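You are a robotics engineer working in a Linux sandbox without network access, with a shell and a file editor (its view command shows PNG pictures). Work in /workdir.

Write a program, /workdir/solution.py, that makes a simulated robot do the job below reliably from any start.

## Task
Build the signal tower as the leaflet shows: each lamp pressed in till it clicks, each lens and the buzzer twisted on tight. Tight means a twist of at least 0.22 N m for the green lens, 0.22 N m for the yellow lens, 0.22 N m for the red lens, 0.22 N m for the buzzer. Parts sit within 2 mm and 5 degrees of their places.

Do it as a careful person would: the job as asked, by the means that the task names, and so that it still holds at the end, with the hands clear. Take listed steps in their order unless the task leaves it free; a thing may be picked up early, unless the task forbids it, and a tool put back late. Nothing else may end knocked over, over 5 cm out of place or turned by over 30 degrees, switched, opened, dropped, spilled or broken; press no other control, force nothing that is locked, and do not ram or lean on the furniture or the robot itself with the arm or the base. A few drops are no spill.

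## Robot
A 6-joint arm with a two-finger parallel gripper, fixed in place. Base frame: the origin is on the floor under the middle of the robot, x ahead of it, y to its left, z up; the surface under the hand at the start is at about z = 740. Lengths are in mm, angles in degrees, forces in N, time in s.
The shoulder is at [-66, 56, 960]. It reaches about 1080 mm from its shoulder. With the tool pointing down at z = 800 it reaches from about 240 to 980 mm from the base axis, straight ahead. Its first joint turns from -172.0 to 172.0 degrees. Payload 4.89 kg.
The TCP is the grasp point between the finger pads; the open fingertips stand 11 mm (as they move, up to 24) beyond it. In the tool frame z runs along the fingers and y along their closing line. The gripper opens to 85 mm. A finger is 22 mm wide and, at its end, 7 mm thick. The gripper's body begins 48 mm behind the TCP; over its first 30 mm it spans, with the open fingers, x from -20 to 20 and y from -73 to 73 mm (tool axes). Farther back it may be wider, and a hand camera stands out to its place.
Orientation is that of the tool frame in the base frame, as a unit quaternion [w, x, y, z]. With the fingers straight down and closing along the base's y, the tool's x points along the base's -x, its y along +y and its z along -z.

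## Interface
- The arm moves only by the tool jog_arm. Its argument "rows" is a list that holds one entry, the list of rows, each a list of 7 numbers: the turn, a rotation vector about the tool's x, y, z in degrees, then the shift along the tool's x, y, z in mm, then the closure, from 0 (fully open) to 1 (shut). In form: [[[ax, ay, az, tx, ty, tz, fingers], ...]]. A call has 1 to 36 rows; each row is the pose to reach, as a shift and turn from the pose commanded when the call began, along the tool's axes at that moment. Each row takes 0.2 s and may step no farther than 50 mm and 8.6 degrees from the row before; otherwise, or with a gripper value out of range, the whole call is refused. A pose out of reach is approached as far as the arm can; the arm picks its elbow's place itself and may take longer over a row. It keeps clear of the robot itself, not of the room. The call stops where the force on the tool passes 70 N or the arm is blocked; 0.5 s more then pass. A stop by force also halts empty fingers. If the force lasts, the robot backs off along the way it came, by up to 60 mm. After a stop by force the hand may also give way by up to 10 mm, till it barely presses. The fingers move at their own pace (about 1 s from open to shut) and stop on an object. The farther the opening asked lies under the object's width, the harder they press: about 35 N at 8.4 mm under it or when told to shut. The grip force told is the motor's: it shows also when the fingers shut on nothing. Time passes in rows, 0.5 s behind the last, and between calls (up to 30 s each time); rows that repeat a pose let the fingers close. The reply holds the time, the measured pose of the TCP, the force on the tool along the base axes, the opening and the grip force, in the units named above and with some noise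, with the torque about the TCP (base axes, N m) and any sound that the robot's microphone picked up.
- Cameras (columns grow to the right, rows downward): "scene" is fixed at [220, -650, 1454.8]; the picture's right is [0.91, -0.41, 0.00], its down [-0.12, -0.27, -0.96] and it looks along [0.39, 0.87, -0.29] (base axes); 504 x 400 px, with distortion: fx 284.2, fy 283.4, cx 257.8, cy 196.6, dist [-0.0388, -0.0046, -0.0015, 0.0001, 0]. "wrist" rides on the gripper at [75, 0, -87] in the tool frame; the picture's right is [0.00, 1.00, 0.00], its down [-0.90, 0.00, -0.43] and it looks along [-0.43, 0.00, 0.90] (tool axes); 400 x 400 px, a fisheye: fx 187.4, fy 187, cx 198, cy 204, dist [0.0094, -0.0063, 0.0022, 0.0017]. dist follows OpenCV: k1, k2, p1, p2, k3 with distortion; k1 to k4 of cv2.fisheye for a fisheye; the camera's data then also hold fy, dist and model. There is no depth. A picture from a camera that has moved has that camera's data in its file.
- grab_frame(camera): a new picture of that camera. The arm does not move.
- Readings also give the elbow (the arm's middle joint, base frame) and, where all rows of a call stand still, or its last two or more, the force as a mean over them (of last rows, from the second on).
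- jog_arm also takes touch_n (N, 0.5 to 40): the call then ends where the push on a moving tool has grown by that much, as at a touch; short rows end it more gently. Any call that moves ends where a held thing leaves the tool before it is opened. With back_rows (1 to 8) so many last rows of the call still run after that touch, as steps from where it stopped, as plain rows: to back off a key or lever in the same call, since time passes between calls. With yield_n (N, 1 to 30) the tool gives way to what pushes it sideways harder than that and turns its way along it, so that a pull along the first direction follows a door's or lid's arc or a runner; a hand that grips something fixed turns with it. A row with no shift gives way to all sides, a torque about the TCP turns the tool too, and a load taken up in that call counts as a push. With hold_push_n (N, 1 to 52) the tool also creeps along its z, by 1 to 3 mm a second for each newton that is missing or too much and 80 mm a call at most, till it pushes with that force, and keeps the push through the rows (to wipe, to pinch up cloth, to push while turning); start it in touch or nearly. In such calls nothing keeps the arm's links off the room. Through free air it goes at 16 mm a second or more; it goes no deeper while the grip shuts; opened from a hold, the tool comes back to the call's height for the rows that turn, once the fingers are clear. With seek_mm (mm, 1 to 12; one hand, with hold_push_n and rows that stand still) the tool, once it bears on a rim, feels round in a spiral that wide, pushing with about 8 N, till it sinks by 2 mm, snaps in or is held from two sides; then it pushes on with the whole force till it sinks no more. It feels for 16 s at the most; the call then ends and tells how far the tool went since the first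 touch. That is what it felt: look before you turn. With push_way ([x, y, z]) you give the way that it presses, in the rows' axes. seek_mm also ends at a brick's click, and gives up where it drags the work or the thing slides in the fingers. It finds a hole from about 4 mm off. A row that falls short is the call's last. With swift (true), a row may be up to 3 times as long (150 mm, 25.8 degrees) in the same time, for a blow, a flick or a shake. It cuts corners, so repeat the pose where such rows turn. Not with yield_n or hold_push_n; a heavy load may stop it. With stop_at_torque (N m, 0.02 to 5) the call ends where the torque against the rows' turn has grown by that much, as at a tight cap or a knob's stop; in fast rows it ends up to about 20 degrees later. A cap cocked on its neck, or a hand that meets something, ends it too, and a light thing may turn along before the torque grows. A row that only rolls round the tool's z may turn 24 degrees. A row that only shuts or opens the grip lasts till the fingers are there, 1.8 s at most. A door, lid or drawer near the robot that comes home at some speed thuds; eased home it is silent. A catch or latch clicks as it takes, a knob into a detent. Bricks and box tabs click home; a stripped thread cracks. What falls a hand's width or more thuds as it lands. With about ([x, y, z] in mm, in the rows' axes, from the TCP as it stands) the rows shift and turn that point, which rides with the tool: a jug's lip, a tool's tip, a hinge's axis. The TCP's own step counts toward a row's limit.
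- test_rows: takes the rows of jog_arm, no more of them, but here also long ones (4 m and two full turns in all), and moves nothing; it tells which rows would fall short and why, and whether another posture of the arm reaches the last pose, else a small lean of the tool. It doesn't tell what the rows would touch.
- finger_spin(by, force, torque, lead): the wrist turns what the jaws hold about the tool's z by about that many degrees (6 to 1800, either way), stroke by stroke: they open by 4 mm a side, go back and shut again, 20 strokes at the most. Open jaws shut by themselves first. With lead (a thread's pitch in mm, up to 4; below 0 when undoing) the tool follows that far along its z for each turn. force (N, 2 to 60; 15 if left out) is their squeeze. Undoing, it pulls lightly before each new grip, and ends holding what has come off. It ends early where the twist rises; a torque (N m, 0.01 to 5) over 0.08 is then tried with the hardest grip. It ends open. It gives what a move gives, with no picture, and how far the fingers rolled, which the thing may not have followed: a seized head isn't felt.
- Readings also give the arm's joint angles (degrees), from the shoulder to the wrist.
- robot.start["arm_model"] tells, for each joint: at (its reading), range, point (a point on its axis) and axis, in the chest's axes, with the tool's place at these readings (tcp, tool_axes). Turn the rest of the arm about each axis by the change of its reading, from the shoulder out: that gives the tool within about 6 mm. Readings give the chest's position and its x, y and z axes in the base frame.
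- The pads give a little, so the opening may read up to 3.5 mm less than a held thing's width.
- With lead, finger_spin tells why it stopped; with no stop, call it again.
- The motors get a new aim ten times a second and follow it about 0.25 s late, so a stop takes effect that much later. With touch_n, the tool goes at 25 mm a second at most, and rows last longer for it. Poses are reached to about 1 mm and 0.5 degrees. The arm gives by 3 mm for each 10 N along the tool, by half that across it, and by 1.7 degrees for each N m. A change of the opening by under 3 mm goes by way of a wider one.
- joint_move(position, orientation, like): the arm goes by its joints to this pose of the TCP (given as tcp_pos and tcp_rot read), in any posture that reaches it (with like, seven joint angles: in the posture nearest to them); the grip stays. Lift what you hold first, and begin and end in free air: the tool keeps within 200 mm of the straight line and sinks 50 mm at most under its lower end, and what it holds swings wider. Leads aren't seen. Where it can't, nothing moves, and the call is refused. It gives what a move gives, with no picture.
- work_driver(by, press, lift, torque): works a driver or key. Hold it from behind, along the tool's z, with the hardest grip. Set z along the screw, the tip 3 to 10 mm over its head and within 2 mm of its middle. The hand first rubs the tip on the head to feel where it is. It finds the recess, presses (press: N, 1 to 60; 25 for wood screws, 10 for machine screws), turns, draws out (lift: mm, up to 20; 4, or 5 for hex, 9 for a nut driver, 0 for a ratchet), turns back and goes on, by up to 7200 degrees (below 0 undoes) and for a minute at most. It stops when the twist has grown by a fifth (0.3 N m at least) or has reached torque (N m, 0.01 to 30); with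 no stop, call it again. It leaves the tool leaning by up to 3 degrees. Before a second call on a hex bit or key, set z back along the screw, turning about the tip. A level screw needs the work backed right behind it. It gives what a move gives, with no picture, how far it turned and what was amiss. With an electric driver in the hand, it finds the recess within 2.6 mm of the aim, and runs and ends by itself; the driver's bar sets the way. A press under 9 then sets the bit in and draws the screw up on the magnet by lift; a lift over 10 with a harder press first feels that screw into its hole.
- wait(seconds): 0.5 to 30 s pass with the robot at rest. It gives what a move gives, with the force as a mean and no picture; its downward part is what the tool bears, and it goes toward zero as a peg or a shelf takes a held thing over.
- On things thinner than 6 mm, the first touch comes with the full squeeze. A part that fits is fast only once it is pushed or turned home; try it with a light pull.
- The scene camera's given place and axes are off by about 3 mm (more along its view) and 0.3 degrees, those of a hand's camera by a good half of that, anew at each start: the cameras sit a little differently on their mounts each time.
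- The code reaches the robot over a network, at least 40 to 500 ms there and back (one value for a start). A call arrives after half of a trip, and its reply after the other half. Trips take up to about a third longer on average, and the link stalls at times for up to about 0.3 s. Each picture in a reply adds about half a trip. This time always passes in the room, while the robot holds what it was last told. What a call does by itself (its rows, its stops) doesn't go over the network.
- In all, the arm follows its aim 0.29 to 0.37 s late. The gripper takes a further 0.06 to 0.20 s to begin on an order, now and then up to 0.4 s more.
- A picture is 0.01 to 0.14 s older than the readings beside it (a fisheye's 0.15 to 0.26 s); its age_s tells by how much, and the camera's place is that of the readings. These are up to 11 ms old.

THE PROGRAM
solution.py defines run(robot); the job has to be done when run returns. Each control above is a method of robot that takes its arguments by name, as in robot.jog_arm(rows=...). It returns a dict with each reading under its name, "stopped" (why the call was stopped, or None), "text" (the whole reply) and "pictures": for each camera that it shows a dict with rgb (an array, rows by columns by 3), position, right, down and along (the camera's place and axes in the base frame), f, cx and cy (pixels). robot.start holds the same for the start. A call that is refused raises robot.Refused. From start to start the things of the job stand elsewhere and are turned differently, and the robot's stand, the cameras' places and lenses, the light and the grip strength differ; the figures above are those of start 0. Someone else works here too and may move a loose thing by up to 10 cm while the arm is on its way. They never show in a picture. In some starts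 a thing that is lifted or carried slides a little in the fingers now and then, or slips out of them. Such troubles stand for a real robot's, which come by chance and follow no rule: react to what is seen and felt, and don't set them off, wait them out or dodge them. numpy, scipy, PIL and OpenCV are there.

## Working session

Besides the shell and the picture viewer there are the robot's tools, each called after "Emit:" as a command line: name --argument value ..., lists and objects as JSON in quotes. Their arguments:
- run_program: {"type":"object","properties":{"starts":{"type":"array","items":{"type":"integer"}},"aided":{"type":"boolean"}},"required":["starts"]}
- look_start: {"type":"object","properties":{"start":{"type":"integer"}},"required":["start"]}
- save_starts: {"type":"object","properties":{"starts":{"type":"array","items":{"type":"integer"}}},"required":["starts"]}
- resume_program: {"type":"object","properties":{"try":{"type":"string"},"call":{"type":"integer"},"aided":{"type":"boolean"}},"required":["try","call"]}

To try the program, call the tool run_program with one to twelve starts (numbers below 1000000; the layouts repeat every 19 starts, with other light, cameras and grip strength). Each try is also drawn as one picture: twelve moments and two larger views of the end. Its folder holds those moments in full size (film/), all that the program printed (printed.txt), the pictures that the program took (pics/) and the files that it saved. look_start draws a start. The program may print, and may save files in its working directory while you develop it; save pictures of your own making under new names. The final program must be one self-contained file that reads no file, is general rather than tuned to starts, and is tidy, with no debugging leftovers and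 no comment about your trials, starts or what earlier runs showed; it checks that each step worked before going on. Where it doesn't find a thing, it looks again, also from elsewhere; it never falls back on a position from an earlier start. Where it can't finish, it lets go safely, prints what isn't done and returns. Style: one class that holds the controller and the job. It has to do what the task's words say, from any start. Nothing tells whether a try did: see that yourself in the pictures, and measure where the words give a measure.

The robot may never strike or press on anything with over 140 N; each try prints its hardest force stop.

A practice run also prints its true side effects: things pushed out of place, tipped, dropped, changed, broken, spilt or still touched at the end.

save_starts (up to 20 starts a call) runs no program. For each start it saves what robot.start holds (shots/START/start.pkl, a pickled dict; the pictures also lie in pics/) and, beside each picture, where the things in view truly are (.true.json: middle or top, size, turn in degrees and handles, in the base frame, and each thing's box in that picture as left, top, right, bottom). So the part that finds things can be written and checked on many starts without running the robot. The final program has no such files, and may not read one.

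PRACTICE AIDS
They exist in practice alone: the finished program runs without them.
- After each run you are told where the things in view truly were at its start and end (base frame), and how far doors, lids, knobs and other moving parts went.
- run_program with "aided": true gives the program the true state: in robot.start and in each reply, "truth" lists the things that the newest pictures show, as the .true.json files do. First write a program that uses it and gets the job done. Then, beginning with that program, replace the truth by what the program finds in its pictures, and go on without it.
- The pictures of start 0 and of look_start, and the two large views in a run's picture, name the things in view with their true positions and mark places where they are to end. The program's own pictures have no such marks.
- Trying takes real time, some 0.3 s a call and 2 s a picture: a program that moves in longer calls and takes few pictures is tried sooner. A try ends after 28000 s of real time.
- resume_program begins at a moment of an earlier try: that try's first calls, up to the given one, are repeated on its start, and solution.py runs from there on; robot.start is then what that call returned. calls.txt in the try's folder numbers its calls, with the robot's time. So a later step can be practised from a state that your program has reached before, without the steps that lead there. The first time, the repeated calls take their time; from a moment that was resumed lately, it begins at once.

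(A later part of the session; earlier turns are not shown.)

```bash
cd /workdir; grep -o '{"name": "signal tower leaflet[^}]*}' shots/2/pics/*.true.json shots/17/pics/*.true.json; grep -oh '{"name": "\(dirty\|baffle\|bowl\|filter\)[^}]*}' shots/9/pics/*.true.json
cat > dev/base.py <<'EOF'
import numpy as np, cv2, pickle
from scipy.spatial.transform import Rotation as Rot
def quat2R(q): return Rot.from_quat([q[1],q[2],q[3],q[0]]).as_matrix()
def down(yaw):
    # yaw: direction in which the camera looks (horizontal), deg
    c,s=np.cos(np.radians(yaw)),np.sin(np.radians(yaw))
    return np.array([[-c,-s,0],[-s,c,0],[0,0,-1.]])
CAM=np.array([75,0,-87.])
class Arm:
    def __init__(s,robot):
        s.robot=robot; s.r=robot.start; s.sync(); s.g=0.0; s.log=[]
    def sync(s):
        s.p=np.array(s.r['tcp_pos'],float); s.R=quat2R(s.r['tcp_rot'])
    def show(s,tag=''):
        print('##',tag,'|',' | '.join(l for l in s.r['text'].split('\n') if not l.startswith(('chest','elbow'))), '| cmd',s.p.round(1))
    def move(s,p=None,R=None,g=None,step=40,astep=8,hold=0,tag=None,**kw):
        p=s.p if p is None else np.array(p,float); R=s.R if R is None else R
        if g is not None: s.g=g
        rv=Rot.from_matrix(s.R.T@R).as_rotvec(degrees=True); d=p-s.p
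        n=max(1,int(np.ceil(max(np.linalg.norm(d)/step,np.linalg.norm(rv)/astep))))
        p0,R0=s.p.copy(),s.R.copy()
        ts=[(i+1)/n for i in range(n)]+[1]*hold
        while ts:
            ch,ts=ts[:36],ts[36:]
            rows=[]
            for t in ch:
                pp=p0+d*t; RR=R0@Rot.from_rotvec(rv*t,degrees=True).as_matrix()
                rows.append([*map(float,Rot.from_matrix(s.R.T@RR).as_rotvec(degrees=True)),*map(float,s.R.T@(pp-s.p)),float(s.g)])
            s.r=s.robot.jog_arm(rows=[rows],**kw)
            s.p,s.R=pp,RR
            if s.r['stopped'] or 'hold_push_n' in kw or 'yield_n' in kw:
                s.sync(); break
        if tag is not None or s.r['stopped']: s.show(tag)
        return s.r
    def look(s,target,dist,yaw,pitch):
        # pitch: how far camera axis is under horizon
        R=down(yaw)@Rot.from_rotvec([0,pitch-64.5,0],degrees=True).as_matrix()
        along=R@np.array([-0.43,0,0.903])
        s.move(np.array(target)-along*dist-R@CAM,R,hold=2)
    def snap(s,name,cam='wrist'):
        r=s.robot.grab_frame(camera=cam)
        pic=r['pictures'][cam]
        pickle.dump(dict(pic=pic,r={k:v for k,v in s.r.items() if k!='pictures'},truth=r.get('truth')),open(f'x_{name}.pkl','wb'))
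        return r
EOF
cat > dev/e1.py <<'EOF'
def run(robot):
    a=Arm(robot)
    T={t['name']:np.array(t['centre']) for t in robot.start['truth']}
    a.move([560,420,1080],tag='first'); print(a.r.keys(), a.r['pictures'].keys())
    r=a.snap('over'); print(r.keys(), r['text'])
    a.look([790,457,880],260,0,35); a.snap('leaf'); a.show()
    for i,y in enumerate([580,460,340]):
        a.look([810,y,920],150,0,35); a.snap(f'leafT{i}')
    a.look([790,457,880],260,0,35)
    for i,y in enumerate([580,460,340]):
        a.look([760,y,820],175,0,52); a.snap(f'leafB{i}')
    a.move([560,420,1050],down(0))
    a.move([600,385,900],down(0),hold=2); a.snap('base1')
    a.move([600,385,860],down(0),hold=2); a.snap('base2')
    a.move([600,385,920],down(0))
    for n,z in [('red lens',830),('buzzer',830),('yellow lamp',800)]:
        p=T[n]; a.move([p[0],p[1],900]); a.move([p[0],p[1],z],hold=2); a.snap(n.replace(' ','')); a.move([p[0],p[1],900])
EOF
cat dev/base.py dev/e1.py > solution.py
```

```text
shots/2/pics/000_scene.true.json:{"name": "signal tower leaflet", "centre": [811.0, 457.0, 873.0], "size": [420.0, 193.0, 265.0], "yaw": -95.0, "tilt": 0, "foot_top_z": [740.0, 1005.0], "box": [-2, 128, 223, 306]}
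shots/2/pics/000_wrist.true.json:{"name": "signal tower leaflet", "centre": [811.0, 457.0, 873.0], "size": [420.0, 193.0, 265.0], "yaw": -95.0, "tilt": 0, "foot_top_z": [740.0, 1005.0], "box": [209, 219, 382, 358]}
shots/17/pics/000_scene.true.json:{"name": "signal tower leaflet", "centre": [838.0, -199.0, 873.0], "size": [420.0, 193.0, 265.0], "yaw": -91.0, "tilt": 0, "foot_top_z": [740.0, 1005.0], "box": [246, 140, 424, 321]}
shots/17/pics/000_wrist.true.json:{"name": "signal tower leaflet", "centre": [838.0, -199.0, 873.0], "size": [420.0, 193.0, 265.0], "yaw": -91.0, "tilt": 0, "foot_top_z": [740.0, 1005.0], "box": [-2, 223, 182, 369]}
{"name": "dirty element", "centre": [608.0, 95.0, 754.0], "size": [24.0, 24.0, 28.0], "yaw": 90.0, "tilt": 0, "foot_top_z": [740.0, 768.0], "box": [285, 198, 294, 209]}
{"name": "baffle nut", "centre": [668.0, -25.0, 831.0], "size": [29.0, 29.0, 18.0], "yaw": -90.0, "tilt": 0, "foot_top_z": [822.0, 840.0]}
{"name": "filter bowl", "centre": [668.0, -25.0, 826.0], "size": [44.0, 44.0, 84.0], "yaw": -90.0, "tilt": 0, "foot_top_z": [784.0, 868.0], "box": [300, 152, 315, 174]}
{"name": "bowl guard", "centre": [668.0, -25.0, 814.0], "size": [52.0, 52.0, 60.0], "yaw": -90.0, "tilt": 0, "foot_top_z": [784.0, 844.0], "box": [298, 155, 316, 179]}
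{"name": "dirty element", "centre": [608.0, 95.0, 754.0], "size": [24.0, 24.0, 28.0], "yaw": 90.0, "tilt": 0, "foot_top_z": [740.0, 768.0], "box": [161, 183, 173, 198]}
{"name": "baffle nut", "centre": [668.0, -25.0, 831.0], "size": [29.0, 29.0, 18.0], "yaw": -90.0, "tilt": 0, "foot_top_z": [822.0, 840.0], "box": [103, 226, 115, 238]}
{"name": "filter bowl", "centre": [668.0, -25.0, 826.0], "size": [44.0, 44.0, 84.0], "yaw": -90.0, "tilt": 0, "foot_top_z": [784.0, 868.0], "box": [95, 215, 123, 246]}
{"name": "bowl guard", "centre": [668.0, -25.0, 814.0], "size": [52.0, 52.0, 60.0], "yaw": -90.0, "tilt": 0, "foot_top_z": [784.0, 844.0], "box": [95, 210, 128, 246]}
```

Emit:
run_program --starts '[2]' --aided true

```text
start 2: the program ran to its end; ended at 46 s after 35 calls; force stops 0; side effects: none; picture: runs/003_start2/film.png
truly, at the start (base frame, mm): green lamp middle [454.0, 428.0, 758.0], turned 39.0 degrees; green lens middle [627.0, 289.0, 769.0], turned 161.0 degrees; yellow lamp middle [603.0, 211.0, 758.0], turned -106.0 degrees; yellow lens middle [630.0, 474.0, 769.0], turned 76.0 degrees; red lamp middle [630.0, 645.0, 758.0], turned -157.0 degrees; red lens middle [507.0, 352.0, 769.0], turned 179.0 degrees; buzzer middle [517.0, 435.0, 754.0], turned 6.0 degrees; dirty element middle [558.0, -55.0, 754.0], turned 90.0 degrees; baffle nut middle [618.0, -175.0, 831.0], turned -90.0 degrees; filter bowl middle [618.0, -175.0, 826.0], turned -90.0 degrees; signal tower leaflet middle [811.0, 457.0, 873.0], turned -95.0 degrees
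truly, at the end (base frame, mm): green lamp middle [454.0, 428.0, 758.0], turned 39.0 degrees; green lens middle [627.0, 289.0, 769.0], turned 161.0 degrees; yellow lamp middle [603.0, 211.0, 758.0], turned -106.0 degrees; yellow lens middle [630.0, 474.0, 769.0], turned 76.0 degrees; red lamp middle [630.0, 645.0, 758.0], turned -157.0 degrees; red lens middle [507.0, 352.0, 769.0], turned 179.0 degrees; buzzer middle [517.0, 435.0, 754.0], turned 6.0 degrees; dirty element middle [558.0, -55.0, 754.0], turned 90.0 degrees; signal tower leaflet middle [811.0, 457.0, 873.0], turned -95.0 degrees; baffle nut middle [618.0, -175.0, 831.0], turned -90.0 degrees; filter bowl middle [618.0, -175.0, 826.0], turned -90.0 degrees; bowl guard middle [618.0, -175.0, 814.0], turned -90.0 degrees; new element middle [618.0, -175.0, 808.0], turned 90.0 degrees
## first | time: 2.0 | tcp_pos: [559.8, 420.1, 1080.6] | tcp_rot: [0.0, 0.0, 1.0, -0.001] | contact_force: [-0.4, 0.6, 1.1] | moment: [-0.01, 0.02, -0.02] | gripper_width: 85.1 | gripper_force: 0.0 | joint angles: [28.2, 20.5, 0.0, 74.6, 95.1, 90.1, 28.2] | joints allow a turn about the tool's z of: [140.0, -200.0] | cmd [ 560.  420. 1080.]
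dict_keys(['stopped', 'text', 'time', 'tcp_pos', 'tcp_rot', 'contact_force', 'moment', 'gripper_width', 'gripper_force', 'joint angles', 'elbow', "joints allow a turn about the tool's z of", 'chest position', 'chest axes', 'truth', 'pictures']) dict_keys([])
dict_keys(['stopped', 'text', 'taken', 'truth', 'pictures']) taken
##  | time: 4.5 | tcp_pos: [686.0, 455.8, 992.3] | tcp_rot: [0.254, 0.0, 0.967, 0.0] | contact_force: [-0.8, -0.2, 0.6] | mean force: [1.12, 0.17, 0.56] | moment: [0.01, 0.01, 0.01] | gripper_width: 85.1 | gripper_force: 0.0 | joint angles: [30.6, 31.5, 0.0, 83.0, 140.3, 104.5, 27.3] | joints allow a turn about the tool's z of: [140.0, -200.0] | cmd [685.2 457.  990.5]
```

```bash
cd /workdir; ls runs/003_start2 runs/003_start2/pics; head -20 runs/003_start2/calls.txt; cat > dev/sheet.py <<'EOF'
import sys,pickle,cv2,numpy as np,glob
def sheet(ims,cols,out,scale=1):
    ims=[cv2.resize(i,None,fx=scale,fy=scale,interpolation=cv2.INTER_CUBIC) if scale!=1 else i for i in ims]
    h=max(i.shape[0] for i in ims);w=max(i.shape[1] for i in ims)
    ims=[cv2.copyMakeBorder(i,0,h-i.shape[0],0,w-i.shape[1],cv2.BORDER_CONSTANT) for i in ims]
    while len(ims)%cols: ims.append(ims[0]*0)
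    cv2.imwrite(out,np.vstack([np.hstack(ims[i:i+cols]) for i in range(0,len(ims),cols)]))
if __name__=='__main__':
    out,cols,scale,crop=sys.argv[1],int(sys.argv[2]),float(sys.argv[3]),sys.argv[4]
    ims=[]
    for f in sys.argv[5:]:
        im=pickle.load(open(f,'rb'))['pic']['rgb'][:,:,::-1] if f.endswith('pkl') else cv2.imread(f)
        if crop!='-':
            v=list(map(float,crop.split(',')));x0,y0,x1,y1=map(int,v[:4]); im=im[y0:y1,x0:x1]
            if len(v)>4: im=(255*(im/255.)**v[4]).astype(np.uint8)
        ims.append(np.ascontiguousarray(im))
    sheet(ims,cols,out,scale)
EOF
R=runs/003_start2; python3 dev/sheet.py view/a.png 3 1.6 - $R/x_leafT?.pkl $R/x_leafB?.pkl;  python3 dev/sheet.py view/b.png 3 1.6 - $R/x_over.pkl $R/x_base?.pkl $R/x_redlens.pkl $R/x_buzzer.pkl $R/x_yellowlamp.pkl
```

```text
runs/003_start2:
calls.txt
film
film.png
pics
printed.txt
solution.py
x_base1.pkl
x_base2.pkl
x_buzzer.pkl
x_leaf.pkl
x_leafB0.pkl
x_leafB1.pkl
x_leafB2.pkl
x_leafT0.pkl
x_leafT1.pkl
x_leafT2.pkl
x_over.pkl
x_redlens.pkl
x_yellowlamp.pkl

runs/003_start2/pics:
000_scene.json
000_scene.png
000_wrist.json
000_wrist.png
002_wrist.json
002_wrist.png
004_wrist.json
004_wrist.png
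007_wrist.json
007_wrist.png
009_wrist.json
009_wrist.png
011_wrist.json
011_wrist.png
015_wrist.json
015_wrist.png
017_wrist.json
017_wrist.png
020_wrist.json
020_wrist.png
023_wrist.json
023_wrist.png
026_wrist.json
026_wrist.png
031_wrist.json
031_wrist.png
035_wrist.json
035_wrist.png
041_wrist.json
041_wrist.png
1 2.0 s jog_arm
2 2.3 s grab_frame
3 4.5 s jog_arm
4 4.8 s grab_frame
5 7.2 s jog_arm
6 7.5 s grab_frame
7 9.5 s jog_arm
8 9.8 s grab_frame
9 11.8 s jog_arm
10 12.1 s grab_frame
11 14.5 s jog_arm
12 16.9 s jog_arm
13 17.1 s grab_frame
14 19.2 s jog_arm
15 19.4 s grab_frame
16 21.5 s jog_arm
17 21.7 s grab_frame
18 24.2 s jog_arm
19 26.3 s jog_arm
20 26.5 s grab_frame
```

View /workdir/view/a.png

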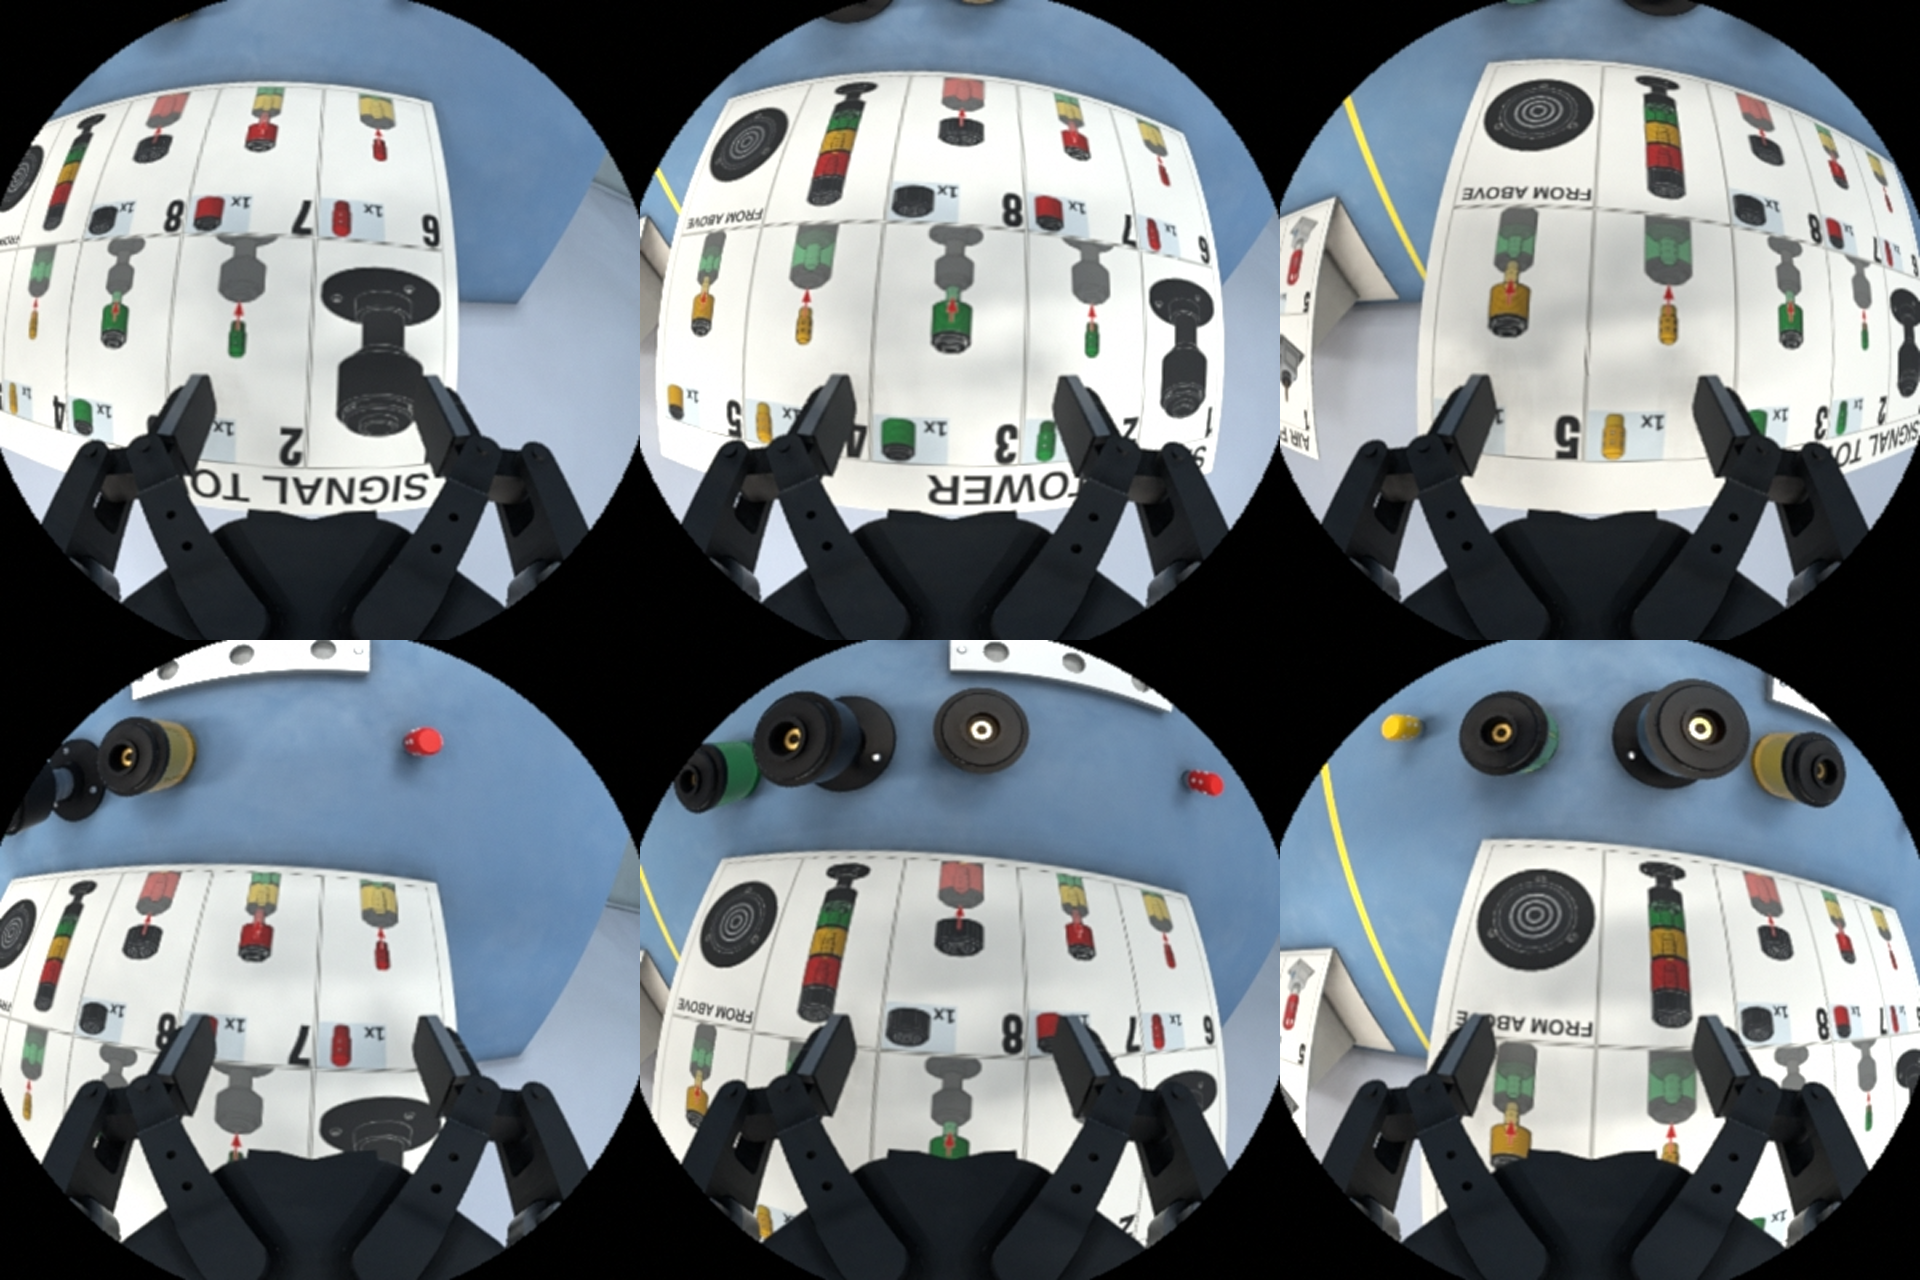

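View /workdir/view/b.png

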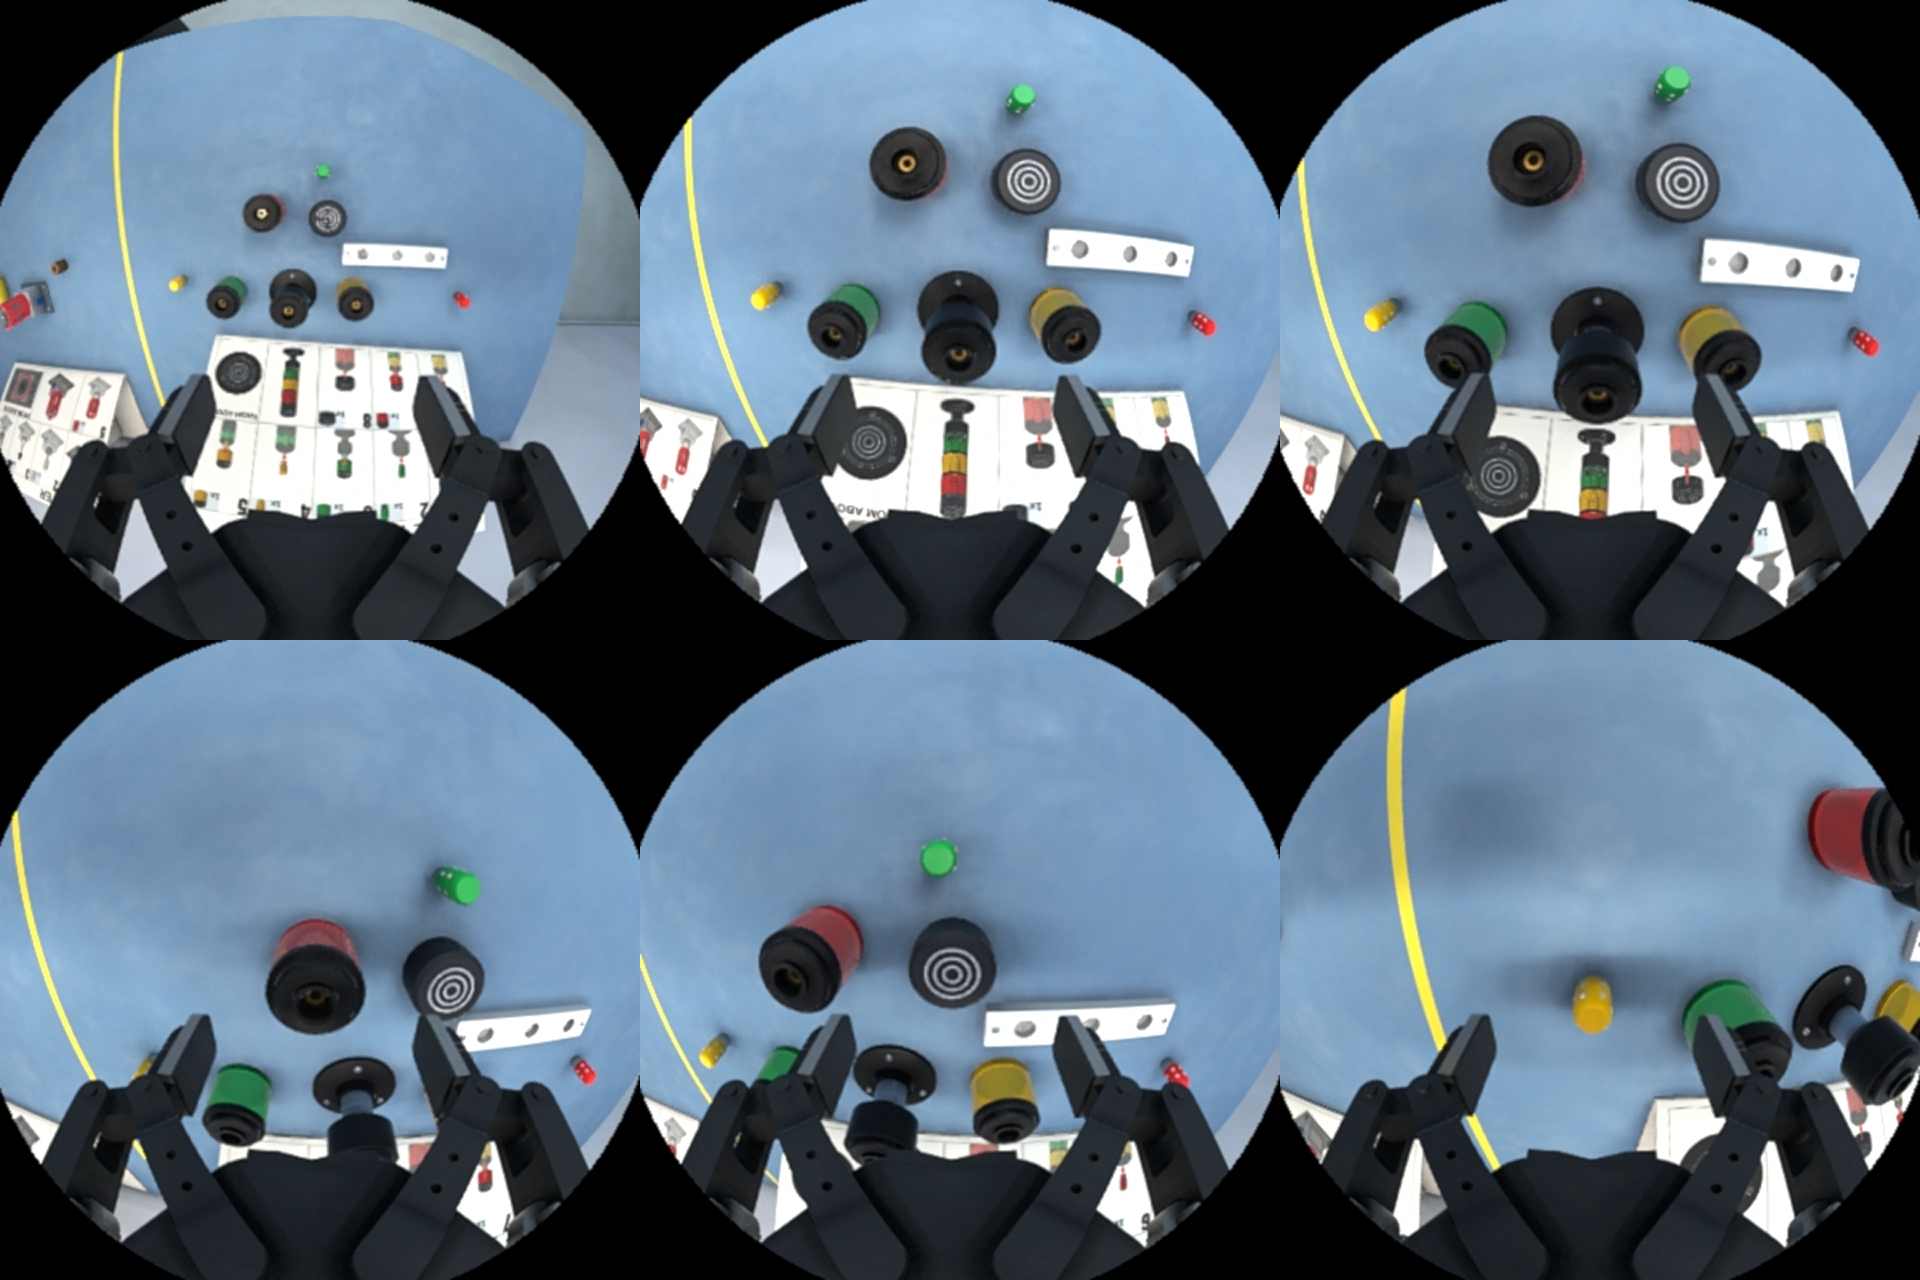

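```bash
cd /workdir; cat > dev/cam.py <<'EOF'
import numpy as np, cv2, pickle
class Cam:
    def __init__(s,pic):
        s.rgb=pic['rgb']; s.o=np.array(pic['position'],float)
        A=np.array([pic['right'],pic['down'],pic['along']],float)
        u,_,vt=np.linalg.svd(A); s.A=u@vt
        s.f=np.array([pic['f'],pic.get('fy',pic['f'])]); s.c=np.array([pic['cx'],pic['cy']]); s.k=np.array(pic['dist']); s.fish=pic['model']=='fisheye'
    def proj(s,P):
        q=(np.asarray(P,float)-s.o)@s.A.T
        k=s.k
        if s.fish:
            r=np.hypot(q[...,0],q[...,1])+1e-9; t=np.arctan2(r,q[...,2]); t2=t*t
            d=t*(1+t2*(k[0]+t2*(k[1]+t2*(k[2]+t2*k[3]))))
            return q[...,:2]*(d/r)[...,None]*s.f+s.c
        x,y=q[...,0]/q[...,2],q[...,1]/q[...,2]; r2=x*x+y*y; m=1+r2*(k[0]+r2*(k[1]+r2*k[4]))
        return np.stack([x*m+2*k[2]*x*y+k[3]*(r2+2*x*x),y*m+k[2]*(r2+2*y*y)+2*k[3]*x*y],-1)*s.f+s.c
    def ray(s,uv):
        m=(np.asarray(uv,float)-s.c)/s.f; k=s.k
        d=np.hypot(m[...,0],m[...,1])+1e-9; t=d.copy()
        for _ in range(8):
            t2=t*t; t=d/(1+t2*(k[0]+t2*(k[1]+t2*(k[2]+t2*k[3]))))
        return np.concatenate([m*(np.sin(t)/d)[...,None],np.cos(t)[...,None]],-1)@s.A
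    def plane(s,c,ex,ey,half,res):
        g=np.arange(-half,half+1e-6,res)
        P=np.asarray(c,float)+g[None,:,None]*np.asarray(ex,float)+g[:,None,None]*np.asarray(ey,float)
        uv=s.proj(P).astype(np.float32)
        return cv2.remap(s.rgb,uv[...,0],uv[...,1],cv2.INTER_CUBIC)
def load(f): return Cam(pickle.load(open(f,'rb'))['pic'])
def tri(rs):
    A=sum(np.eye(3)-np.outer(d,d) for o,d in rs); b=sum((np.eye(3)-np.outer(d,d))@o for o,d in rs)
    return np.linalg.solve(A,b)
EOF
cd dev; python3 -c "
from cam import *
R='../runs/003_start2/x_'
obs=[('leafB1',(793-640)/1.6,(739-640)/1.6),('leafB2',(1700-1280)/1.6,(727-640)/1.6),('base1',(959-640)/1.6,353/1.6),('over',289/1.6,310/1.6)]
rs=[]
for n,u,v in obs:
    c=load(R+n+'.pkl'); rs.append((c.o,c.ray(np.array([u,v]))))
print(tri(rs))
"
cat > e2.py <<'EOF'
def run(robot):
    a=Arm(robot)
    T={t['name']:np.array(t['centre']) for t in robot.start['truth']}
    B=np.array([617,384,825.])
    a.move([560,420,1080])
    for y in [0,90,-90]:
        for h in [150]:
            R=down(y); a.move(B+[0,0,h]-R@CAM,R,hold=3); a.snap(f'top{y}_{h}')
    a.move([560,384,1000],down(0))
    a.look(B,130,0,30); a.snap('sideB30')
    a.look(B,100,0,10); a.snap('sideB10')
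    a.move(a.p+[0,0,100])
    p=T['yellow lamp']; a.look(p+[0,0,100],110,70,25); a.look(p,110,70,25); a.snap('sideL'); a.show()
    a.look(p,75,70,35); a.snap('sideL2'); a.show()
    a.move(a.p+[0,0,100])
    p=T['red lens']+[0,0,10]; a.look(p+[0,0,100],110,70,15); a.look(p,100,70,15); a.snap('sideR'); a.show()
    a.move(a.p+[0,0,100])
    p=T['buzzer']; a.look(p+[0,0,100],110,-50,25); a.look(p,110,-50,25); a.snap('sideZ'); a.show()
    a.move(a.p+[0,0,100])
EOF
cd ..; cat dev/base.py dev/e2.py > solution.py
```

```text
[628.43993808 384.56608584 817.11810525]
```

```bash
cd /workdir; sed -i 's/617,384,825./628.4,384.6,825./; s/a.look(p,110,-50,25)/a.look(p,125,-50,25)/; s/a.look(p,75,70,35)/a.look(p,85,70,25)/' dev/e2.py; cat dev/base.py dev/e2.py > solution.py
```

```text
(no output)
```

Emit:
run_program --starts '[2]' --aided true

```text
start 2: the program ran to its end; ended at 49 s after 27 calls; force stops 0; side effects: none; picture: runs/004_start2/film.png
truly, at the start (base frame, mm): green lamp middle [454.0, 428.0, 758.0], turned 39.0 degrees; green lens middle [627.0, 289.0, 769.0], turned 161.0 degrees; yellow lamp middle [603.0, 211.0, 758.0], turned -106.0 degrees; yellow lens middle [630.0, 474.0, 769.0], turned 76.0 degrees; red lamp middle [630.0, 645.0, 758.0], turned -157.0 degrees; red lens middle [507.0, 352.0, 769.0], turned 179.0 degrees; buzzer middle [517.0, 435.0, 754.0], turned 6.0 degrees; dirty element middle [558.0, -55.0, 754.0], turned 90.0 degrees; baffle nut middle [618.0, -175.0, 831.0], turned -90.0 degrees; filter bowl middle [618.0, -175.0, 826.0], turned -90.0 degrees; signal tower leaflet middle [811.0, 457.0, 873.0], turned -95.0 degrees
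truly, at the end (base frame, mm): green lamp middle [454.0, 428.0, 758.0], turned 39.0 degrees; green lens middle [627.0, 289.0, 769.0], turned 161.0 degrees; yellow lamp middle [603.0, 211.0, 758.0], turned -106.0 degrees; yellow lens middle [630.0, 474.0, 769.0], turned 76.0 degrees; red lens middle [507.0, 352.0, 769.0], turned 179.0 degrees; buzzer middle [517.0, 435.0, 754.0], turned 6.0 degrees; signal tower leaflet middle [811.0, 457.0, 873.0], turned -95.0 degrees
##  | time: 31.1 | tcp_pos: [609.2, 223.3, 785.9] | tcp_rot: [0.278, -0.539, 0.771, 0.194] | contact_force: [0.4, 0.0, -0.6] | mean force: [0.3, 0.35, -0.18] | moment: [0.02, 0.04, 0.0] | gripper_width: 85.1 | gripper_force: 0.1 | joint angles: [-6.5, 33.4, 0.0, 123.8, 168.2, 51.7, -72.5] | joints allow a turn about the tool's z of: [240.0, -100.0] | cmd [607.6 223.7 785.1]
##  | time: 33.0 | tcp_pos: [617.1, 244.3, 774.2] | tcp_rot: [0.278, -0.539, 0.771, 0.194] | contact_force: [-0.3, 0.3, -0.7] | mean force: [0.47, 0.27, 0.01] | moment: [0.01, -0.02, 0.0] | gripper_width: 85.1 | gripper_force: 0.0 | joint angles: [-4.0, 36.4, 0.0, 121.7, 171.0, 52.3, -69.4] | joints allow a turn about the tool's z of: [240.0, -100.0] | cmd [615.4 245.  774.6]
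##  | time: 39.0 | tcp_pos: [512.9, 367.8, 805.2] | tcp_rot: [0.343, -0.52, 0.745, 0.239] | contact_force: [-0.9, 0.5, 0.3] | mean force: [0.17, 0.5, 0.11] | moment: [-0.02, 0.0, -0.01] | gripper_width: 85.1 | gripper_force: 0.1 | joint angles: [8.7, 37.1, 0.0, 132.5, 199.0, 48.3, -49.8] | joints allow a turn about the tool's z of: [220.0, -120.0] | cmd [513.2 369.2 805.5]
##  | time: 47.3 | tcp_pos: [514.7, 436.1, 788.0] | tcp_rot: [0.307, 0.397, 0.852, -0.145] | contact_force: [-0.4, -0.8, 1.0] | mean force: [0.18, 0.14, -0.34] | moment: [0.01, 0.03, 0.0] | gripper_width: 85.1 | gripper_force: 0.0 | joint angles: [45.6, 42.1, 0.0, 96.2, 133.6, 129.5, 97.2] | joints allow a turn about the tool's z of: [70.0, -270.0] | cmd [517.  435.  787.5]
```

```bash
cd /workdir/dev; cat > v1.py <<'EOF'
from cam import *
from sheet import sheet
R='../runs/004_start2/x_'
def grid(im,half,res,z0=0,gam=.5):
    im=np.ascontiguousarray((255*(im[:,:,::-1]/255.)**gam).astype(np.uint8))
    for v in range(-int(half),int(half)+1,5):
        p=int(round((v+half)/res))
        cv2.line(im,(p,0),(p,8),(0,255,255)); cv2.line(im,(0,p),(8,p),(0,255,255))
        if v%10==0:
            cv2.putText(im,str(v),(p-8,20),0,.4,(0,255,255)); cv2.putText(im,str(z0-v),(10,p+4),0,.4,(0,255,255))
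    return im
ims=[]
for n,c,half in [('sideB10',(628.4,384.6,795),60),('sideB30',(628.4,384.6,795),60),('sideR',(507,352,770),40),('sideL2',(603,211,760),30),('sideZ',(517,435,760),40)]:
    cam=load(R+n+'.pkl'); d=np.array(c)-cam.o; print(n,cam.o,np.hypot(*d[:2])); d[2]=0; d/=np.linalg.norm(d)
    ims.append(grid(cam.plane(c,[d[1],-d[0],0],[0,0,-1],half,half/300),half,half/300,c[2]))
cam=load(R+'top0_150.pkl'); print(cam.o)
ims.append(grid(cam.plane((628.4,384.6,830),[1,0,0],[0,-1,0],30,.1),30,.1))
sheet(ims,3,'../view/a.png')
EOF
python3 v1.py
```

```text
sideB10 [529.1 385.1 842.4] 99.30125880370294
sideB30 [515.2 386.  889.8] 113.20865691279967
sideR [472.9 260.4 804.7] 97.74134232759445
sideL2 [577.6 138.4 793.6] 76.91501803939201
sideZ [441.4 523.9 806.9] 116.69862895509955
[627.9 383.5 974.7]
```

View /workdir/view/a.png

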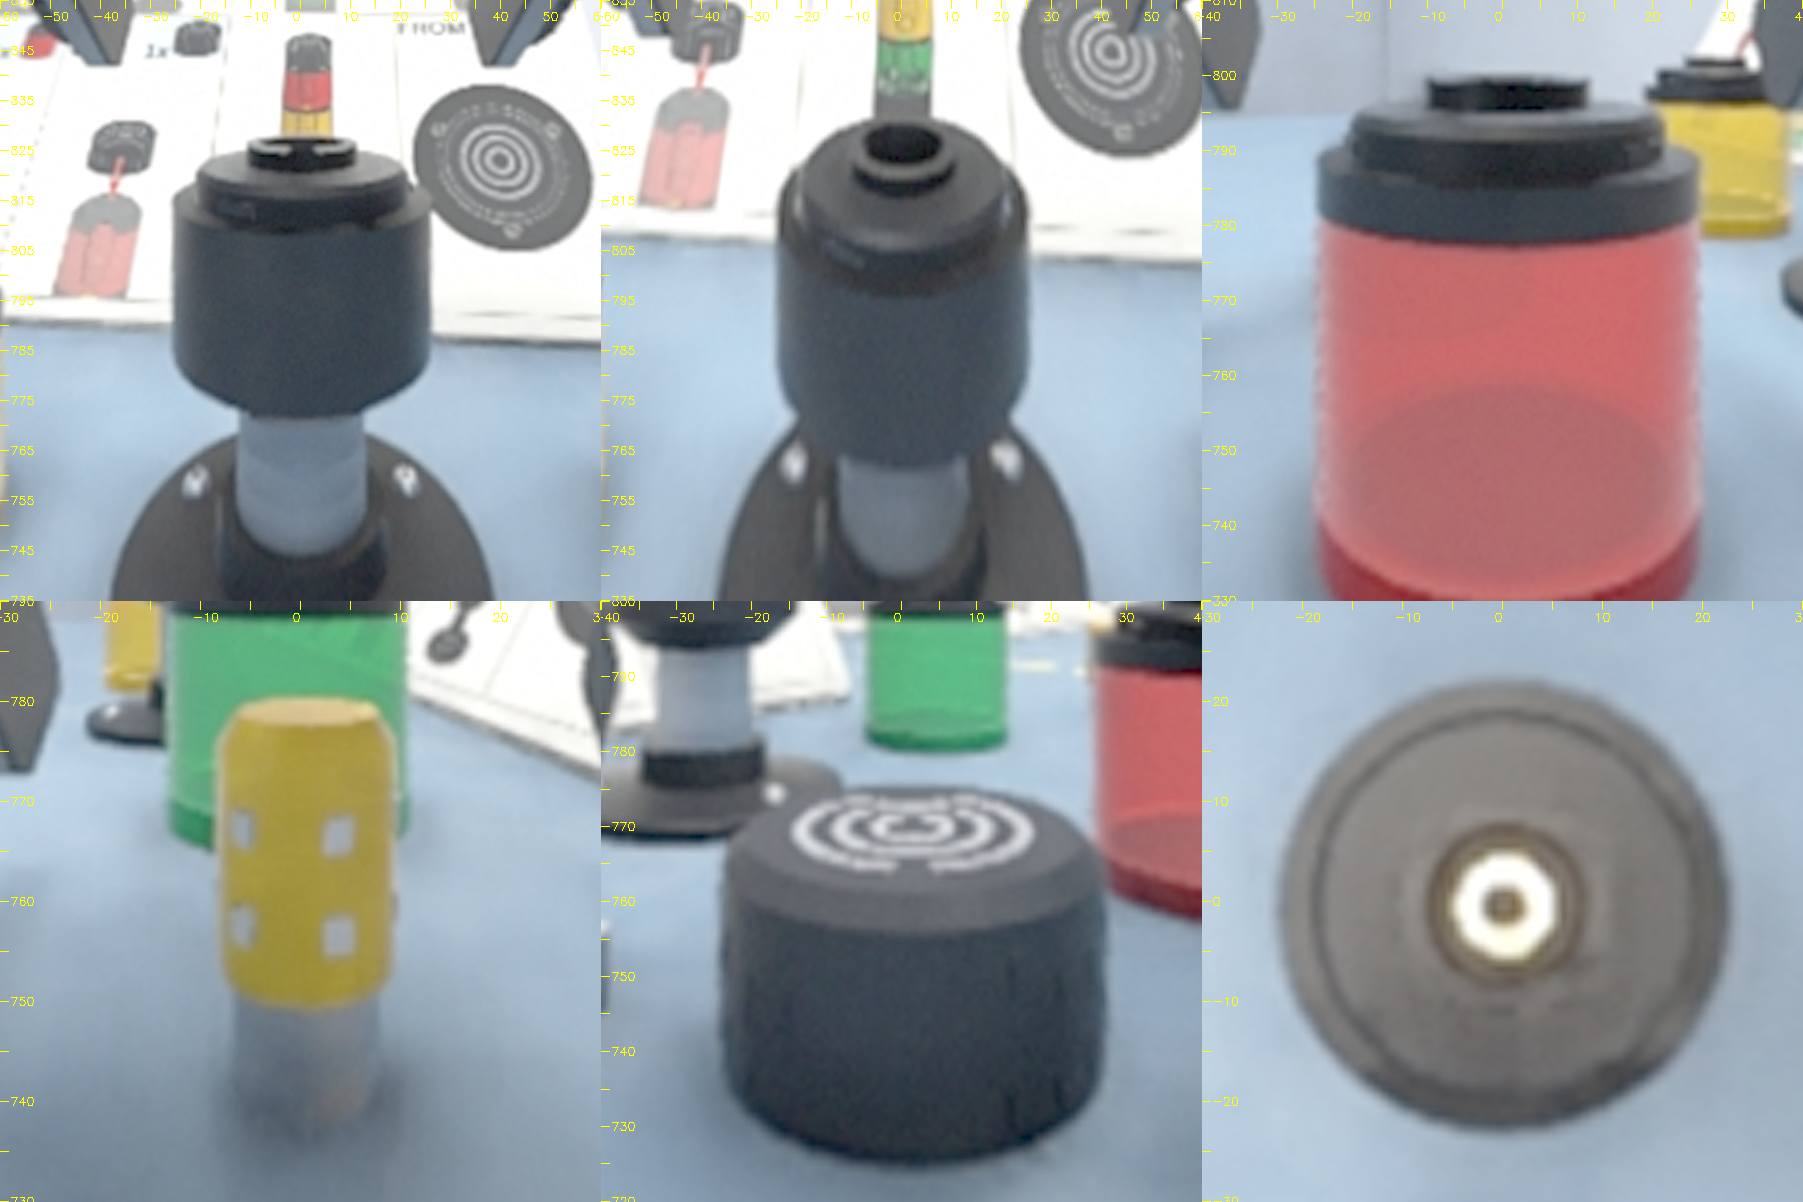

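```bash
cd /workdir; cat >> dev/base.py <<'EOF'
    def fine(s,p,R=None,n=2,tag=None):
        R=s.R if R is None else R
        s.sync(); s.move(p,R,hold=1,tag=tag)
        for i in range(n):
            s.sync()
            if np.linalg.norm(s.p-p)<0.25: break
            s.move(p,R,hold=1,tag=tag)
    def tr(s,name):
        r=s.robot.grab_frame(camera='wrist')
        print('   TRUTH',[t for t in r['truth'] if t['name']==name])
EOF
python3 - <<'EOF'
s=open('/workdir/dev/base.py').read()
s=s.replace("('chest','elbow')","('chest','elbow','joint')")
open('/workdir/dev/base.py','w').write(s)
EOF
cat > dev/e3.py <<'EOF'
def run(robot):
    a=Arm(robot)
    T={t['name']:np.array(t['centre']) for t in robot.start['truth']}
    B=np.array([628.4,384.6,0]); Z=np.array([0,0,1.]); D=down(0)
    p=T['green lamp']*[1,1,0]
    a.g=0.5
    a.fine(p+830*Z,D,tag='above'); a.fine(p+782*Z,D,tag='at'); a.snap('lamp_pre')
    a.move(g=1,tag='shut'); a.snap('lamp_shut')
    a.move(p+900*Z,tag='lift'); a.snap('lamp_held'); a.tr('green lamp')
    a.fine(B+890*Z,D); a.snap('lamp_over'); a.fine(B+872*Z,D,tag='over'); a.snap('lamp_over2'); a.tr('green lamp')
    for i in range(14):
        r=a.move(a.p-2*Z,hold=2,tag=f'd{i}')
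        if r['mean force'][2]>35: break
    a.snap('lamp_in'); a.tr('green lamp')
EOF
cat dev/base.py dev/e3.py > solution.py
```

```text
(no output)
```

Emit:
run_program --starts '[2]' --aided true

```text
start 2: the program ran to its end; ended at 47 s after 37 calls; force stops 0; side effects: wj lamp green is still touched; picture: runs/005_start2/film.png
truly, at the start (base frame, mm): green lamp middle [454.0, 428.0, 758.0], turned 39.0 degrees; green lens middle [627.0, 289.0, 769.0], turned 161.0 degrees; yellow lamp middle [603.0, 211.0, 758.0], turned -106.0 degrees; yellow lens middle [630.0, 474.0, 769.0], turned 76.0 degrees; red lamp middle [630.0, 645.0, 758.0], turned -157.0 degrees; red lens middle [507.0, 352.0, 769.0], turned 179.0 degrees; buzzer middle [517.0, 435.0, 754.0], turned 6.0 degrees; dirty element middle [558.0, -55.0, 754.0], turned 90.0 degrees; baffle nut middle [618.0, -175.0, 831.0], turned -90.0 degrees; filter bowl middle [618.0, -175.0, 826.0], turned -90.0 degrees; signal tower leaflet middle [811.0, 457.0, 873.0], turned -95.0 degrees
truly, at the end (base frame, mm): green lamp middle [628.0, 385.0, 834.0], turned 39.0 degrees; green lens middle [627.0, 289.0, 769.0], turned 161.0 degrees; yellow lamp middle [603.0, 211.0, 758.0], turned -106.0 degrees; yellow lens middle [630.0, 474.0, 769.0], turned 76.0 degrees; red lamp middle [630.0, 645.0, 758.0], turned -157.0 degrees; red lens middle [507.0, 352.0, 769.0], turned 179.0 degrees; buzzer middle [517.0, 435.0, 754.0], turned 6.0 degrees; signal tower leaflet middle [811.0, 457.0, 873.0], turned -95.0 degrees
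d5 | time: 33.7 | tcp_pos: [628.8, 384.9, 860.3] | tcp_rot: [-0.002, 0.0, 1.0, 0.0] | contact_force: [-0.4, 0.2, 0.2] | mean force: [-0.26, -0.1, -0.28] | moment: [0.0, -0.02, -0.01] | gripper_width: 17.9 | gripper_force: 44.1 | cmd [628.4 384.6 860. ]
## d6 | time: 35.2 | tcp_pos: [628.9, 385.1, 858.9] | tcp_rot: [-0.002, 0.0, 1.0, 0.0] | contact_force: [-0.6, -0.6, 0.8] | mean force: [-0.27, 0.32, 0.97] | moment: [-0.01, -0.04, -0.02] | gripper_width: 17.9 | gripper_force: 43.9 | cmd [628.4 384.6 858. ]
## d7 | time: 36.8 | tcp_pos: [628.9, 385.0, 857.9] | tcp_rot: [-0.001, 0.001, 1.0, 0.001] | contact_force: [1.3, 2.5, 3.9] | mean force: [1.11, 2.04, 3.74] | moment: [-0.04, 0.03, -0.03] | gripper_width: 17.9 | gripper_force: 44.2 | heard: snap | cmd [628.4 384.6 856. ]
## d8 | time: 38.3 | tcp_pos: [628.9, 385.1, 857.9] | tcp_rot: [-0.002, 0.0, 1.0, 0.0] | contact_force: [-0.6, 0.0, 7.5] | mean force: [-0.82, -0.32, 6.46] | moment: [-0.04, 0.08, -0.01] | gripper_width: 17.9 | gripper_force: 43.4 | cmd [628.4 384.6 854. ]
## d9 | time: 39.8 | tcp_pos: [629.0, 385.1, 857.9] | tcp_rot: [-0.002, 0.0, 1.0, 0.0] | contact_force: [-2.0, -0.5, 10.6] | mean force: [-1.73, -0.59, 10.79] | moment: [-0.1, 0.08, 0.01] | gripper_width: 17.9 | gripper_force: 43.9 | cmd [628.4 384.6 852. ]
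## d10 | time: 41.3 | tcp_pos: [628.9, 385.1, 857.9] | tcp_rot: [-0.001, 0.001, 1.0, 0.0] | contact_force: [-4.0, -1.6, 15.5] | mean force: [-3.2, -1.26, 15.49] | moment: [-0.08, 0.15, -0.07] | gripper_width: 17.9 | gripper_force: 43.7 | cmd [628.4 384.6 850. ]
## d11 | time: 42.9 | tcp_pos: [628.9, 385.1, 857.8] | tcp_rot: [-0.001, 0.002, 1.0, 0.0] | contact_force: [-4.7, -2.2, 19.4] | mean force: [-4.06, -1.32, 18.9] | moment: [-0.12, 0.16, -0.13] | gripper_width: 17.9 | gripper_force: 44.1 | cmd [628.4 384.6 848. ]
## d12 | time: 44.4 | tcp_pos: [628.9, 385.1, 857.8] | tcp_rot: [-0.001, 0.002, 1.0, 0.001] | contact_force: [-4.9, -1.9, 24.1] | mean force: [-4.66, -1.88, 23.32] | moment: [-0.05, 0.17, -0.04] | gripper_width: 17.9 | gripper_force: 44.4 | cmd [628.4 384.6 846. ]
## d13 | time: 46.0 | tcp_pos: [628.9, 385.1, 857.6] | tcp_rot: [0.002, 0.001, 1.0, 0.001] | contact_force: [-6.2, -1.9, 26.3] | mean force: [-5.65, -2.85, 27.49] | moment: [-0.08, 0.21, -0.03] | gripper_width: 17.9 | gripper_force: 43.7 | cmd [628.4 384.6 844. ]
   TRUTH [{'name': 'green lamp', 'centre': [628.0, 385.0, 834.0], 'size': [18.0, 18.0, 37.0], 'yaw': 39.0, 'tilt': 0, 'foot_top_z': [815.0, 852.0]}]
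```

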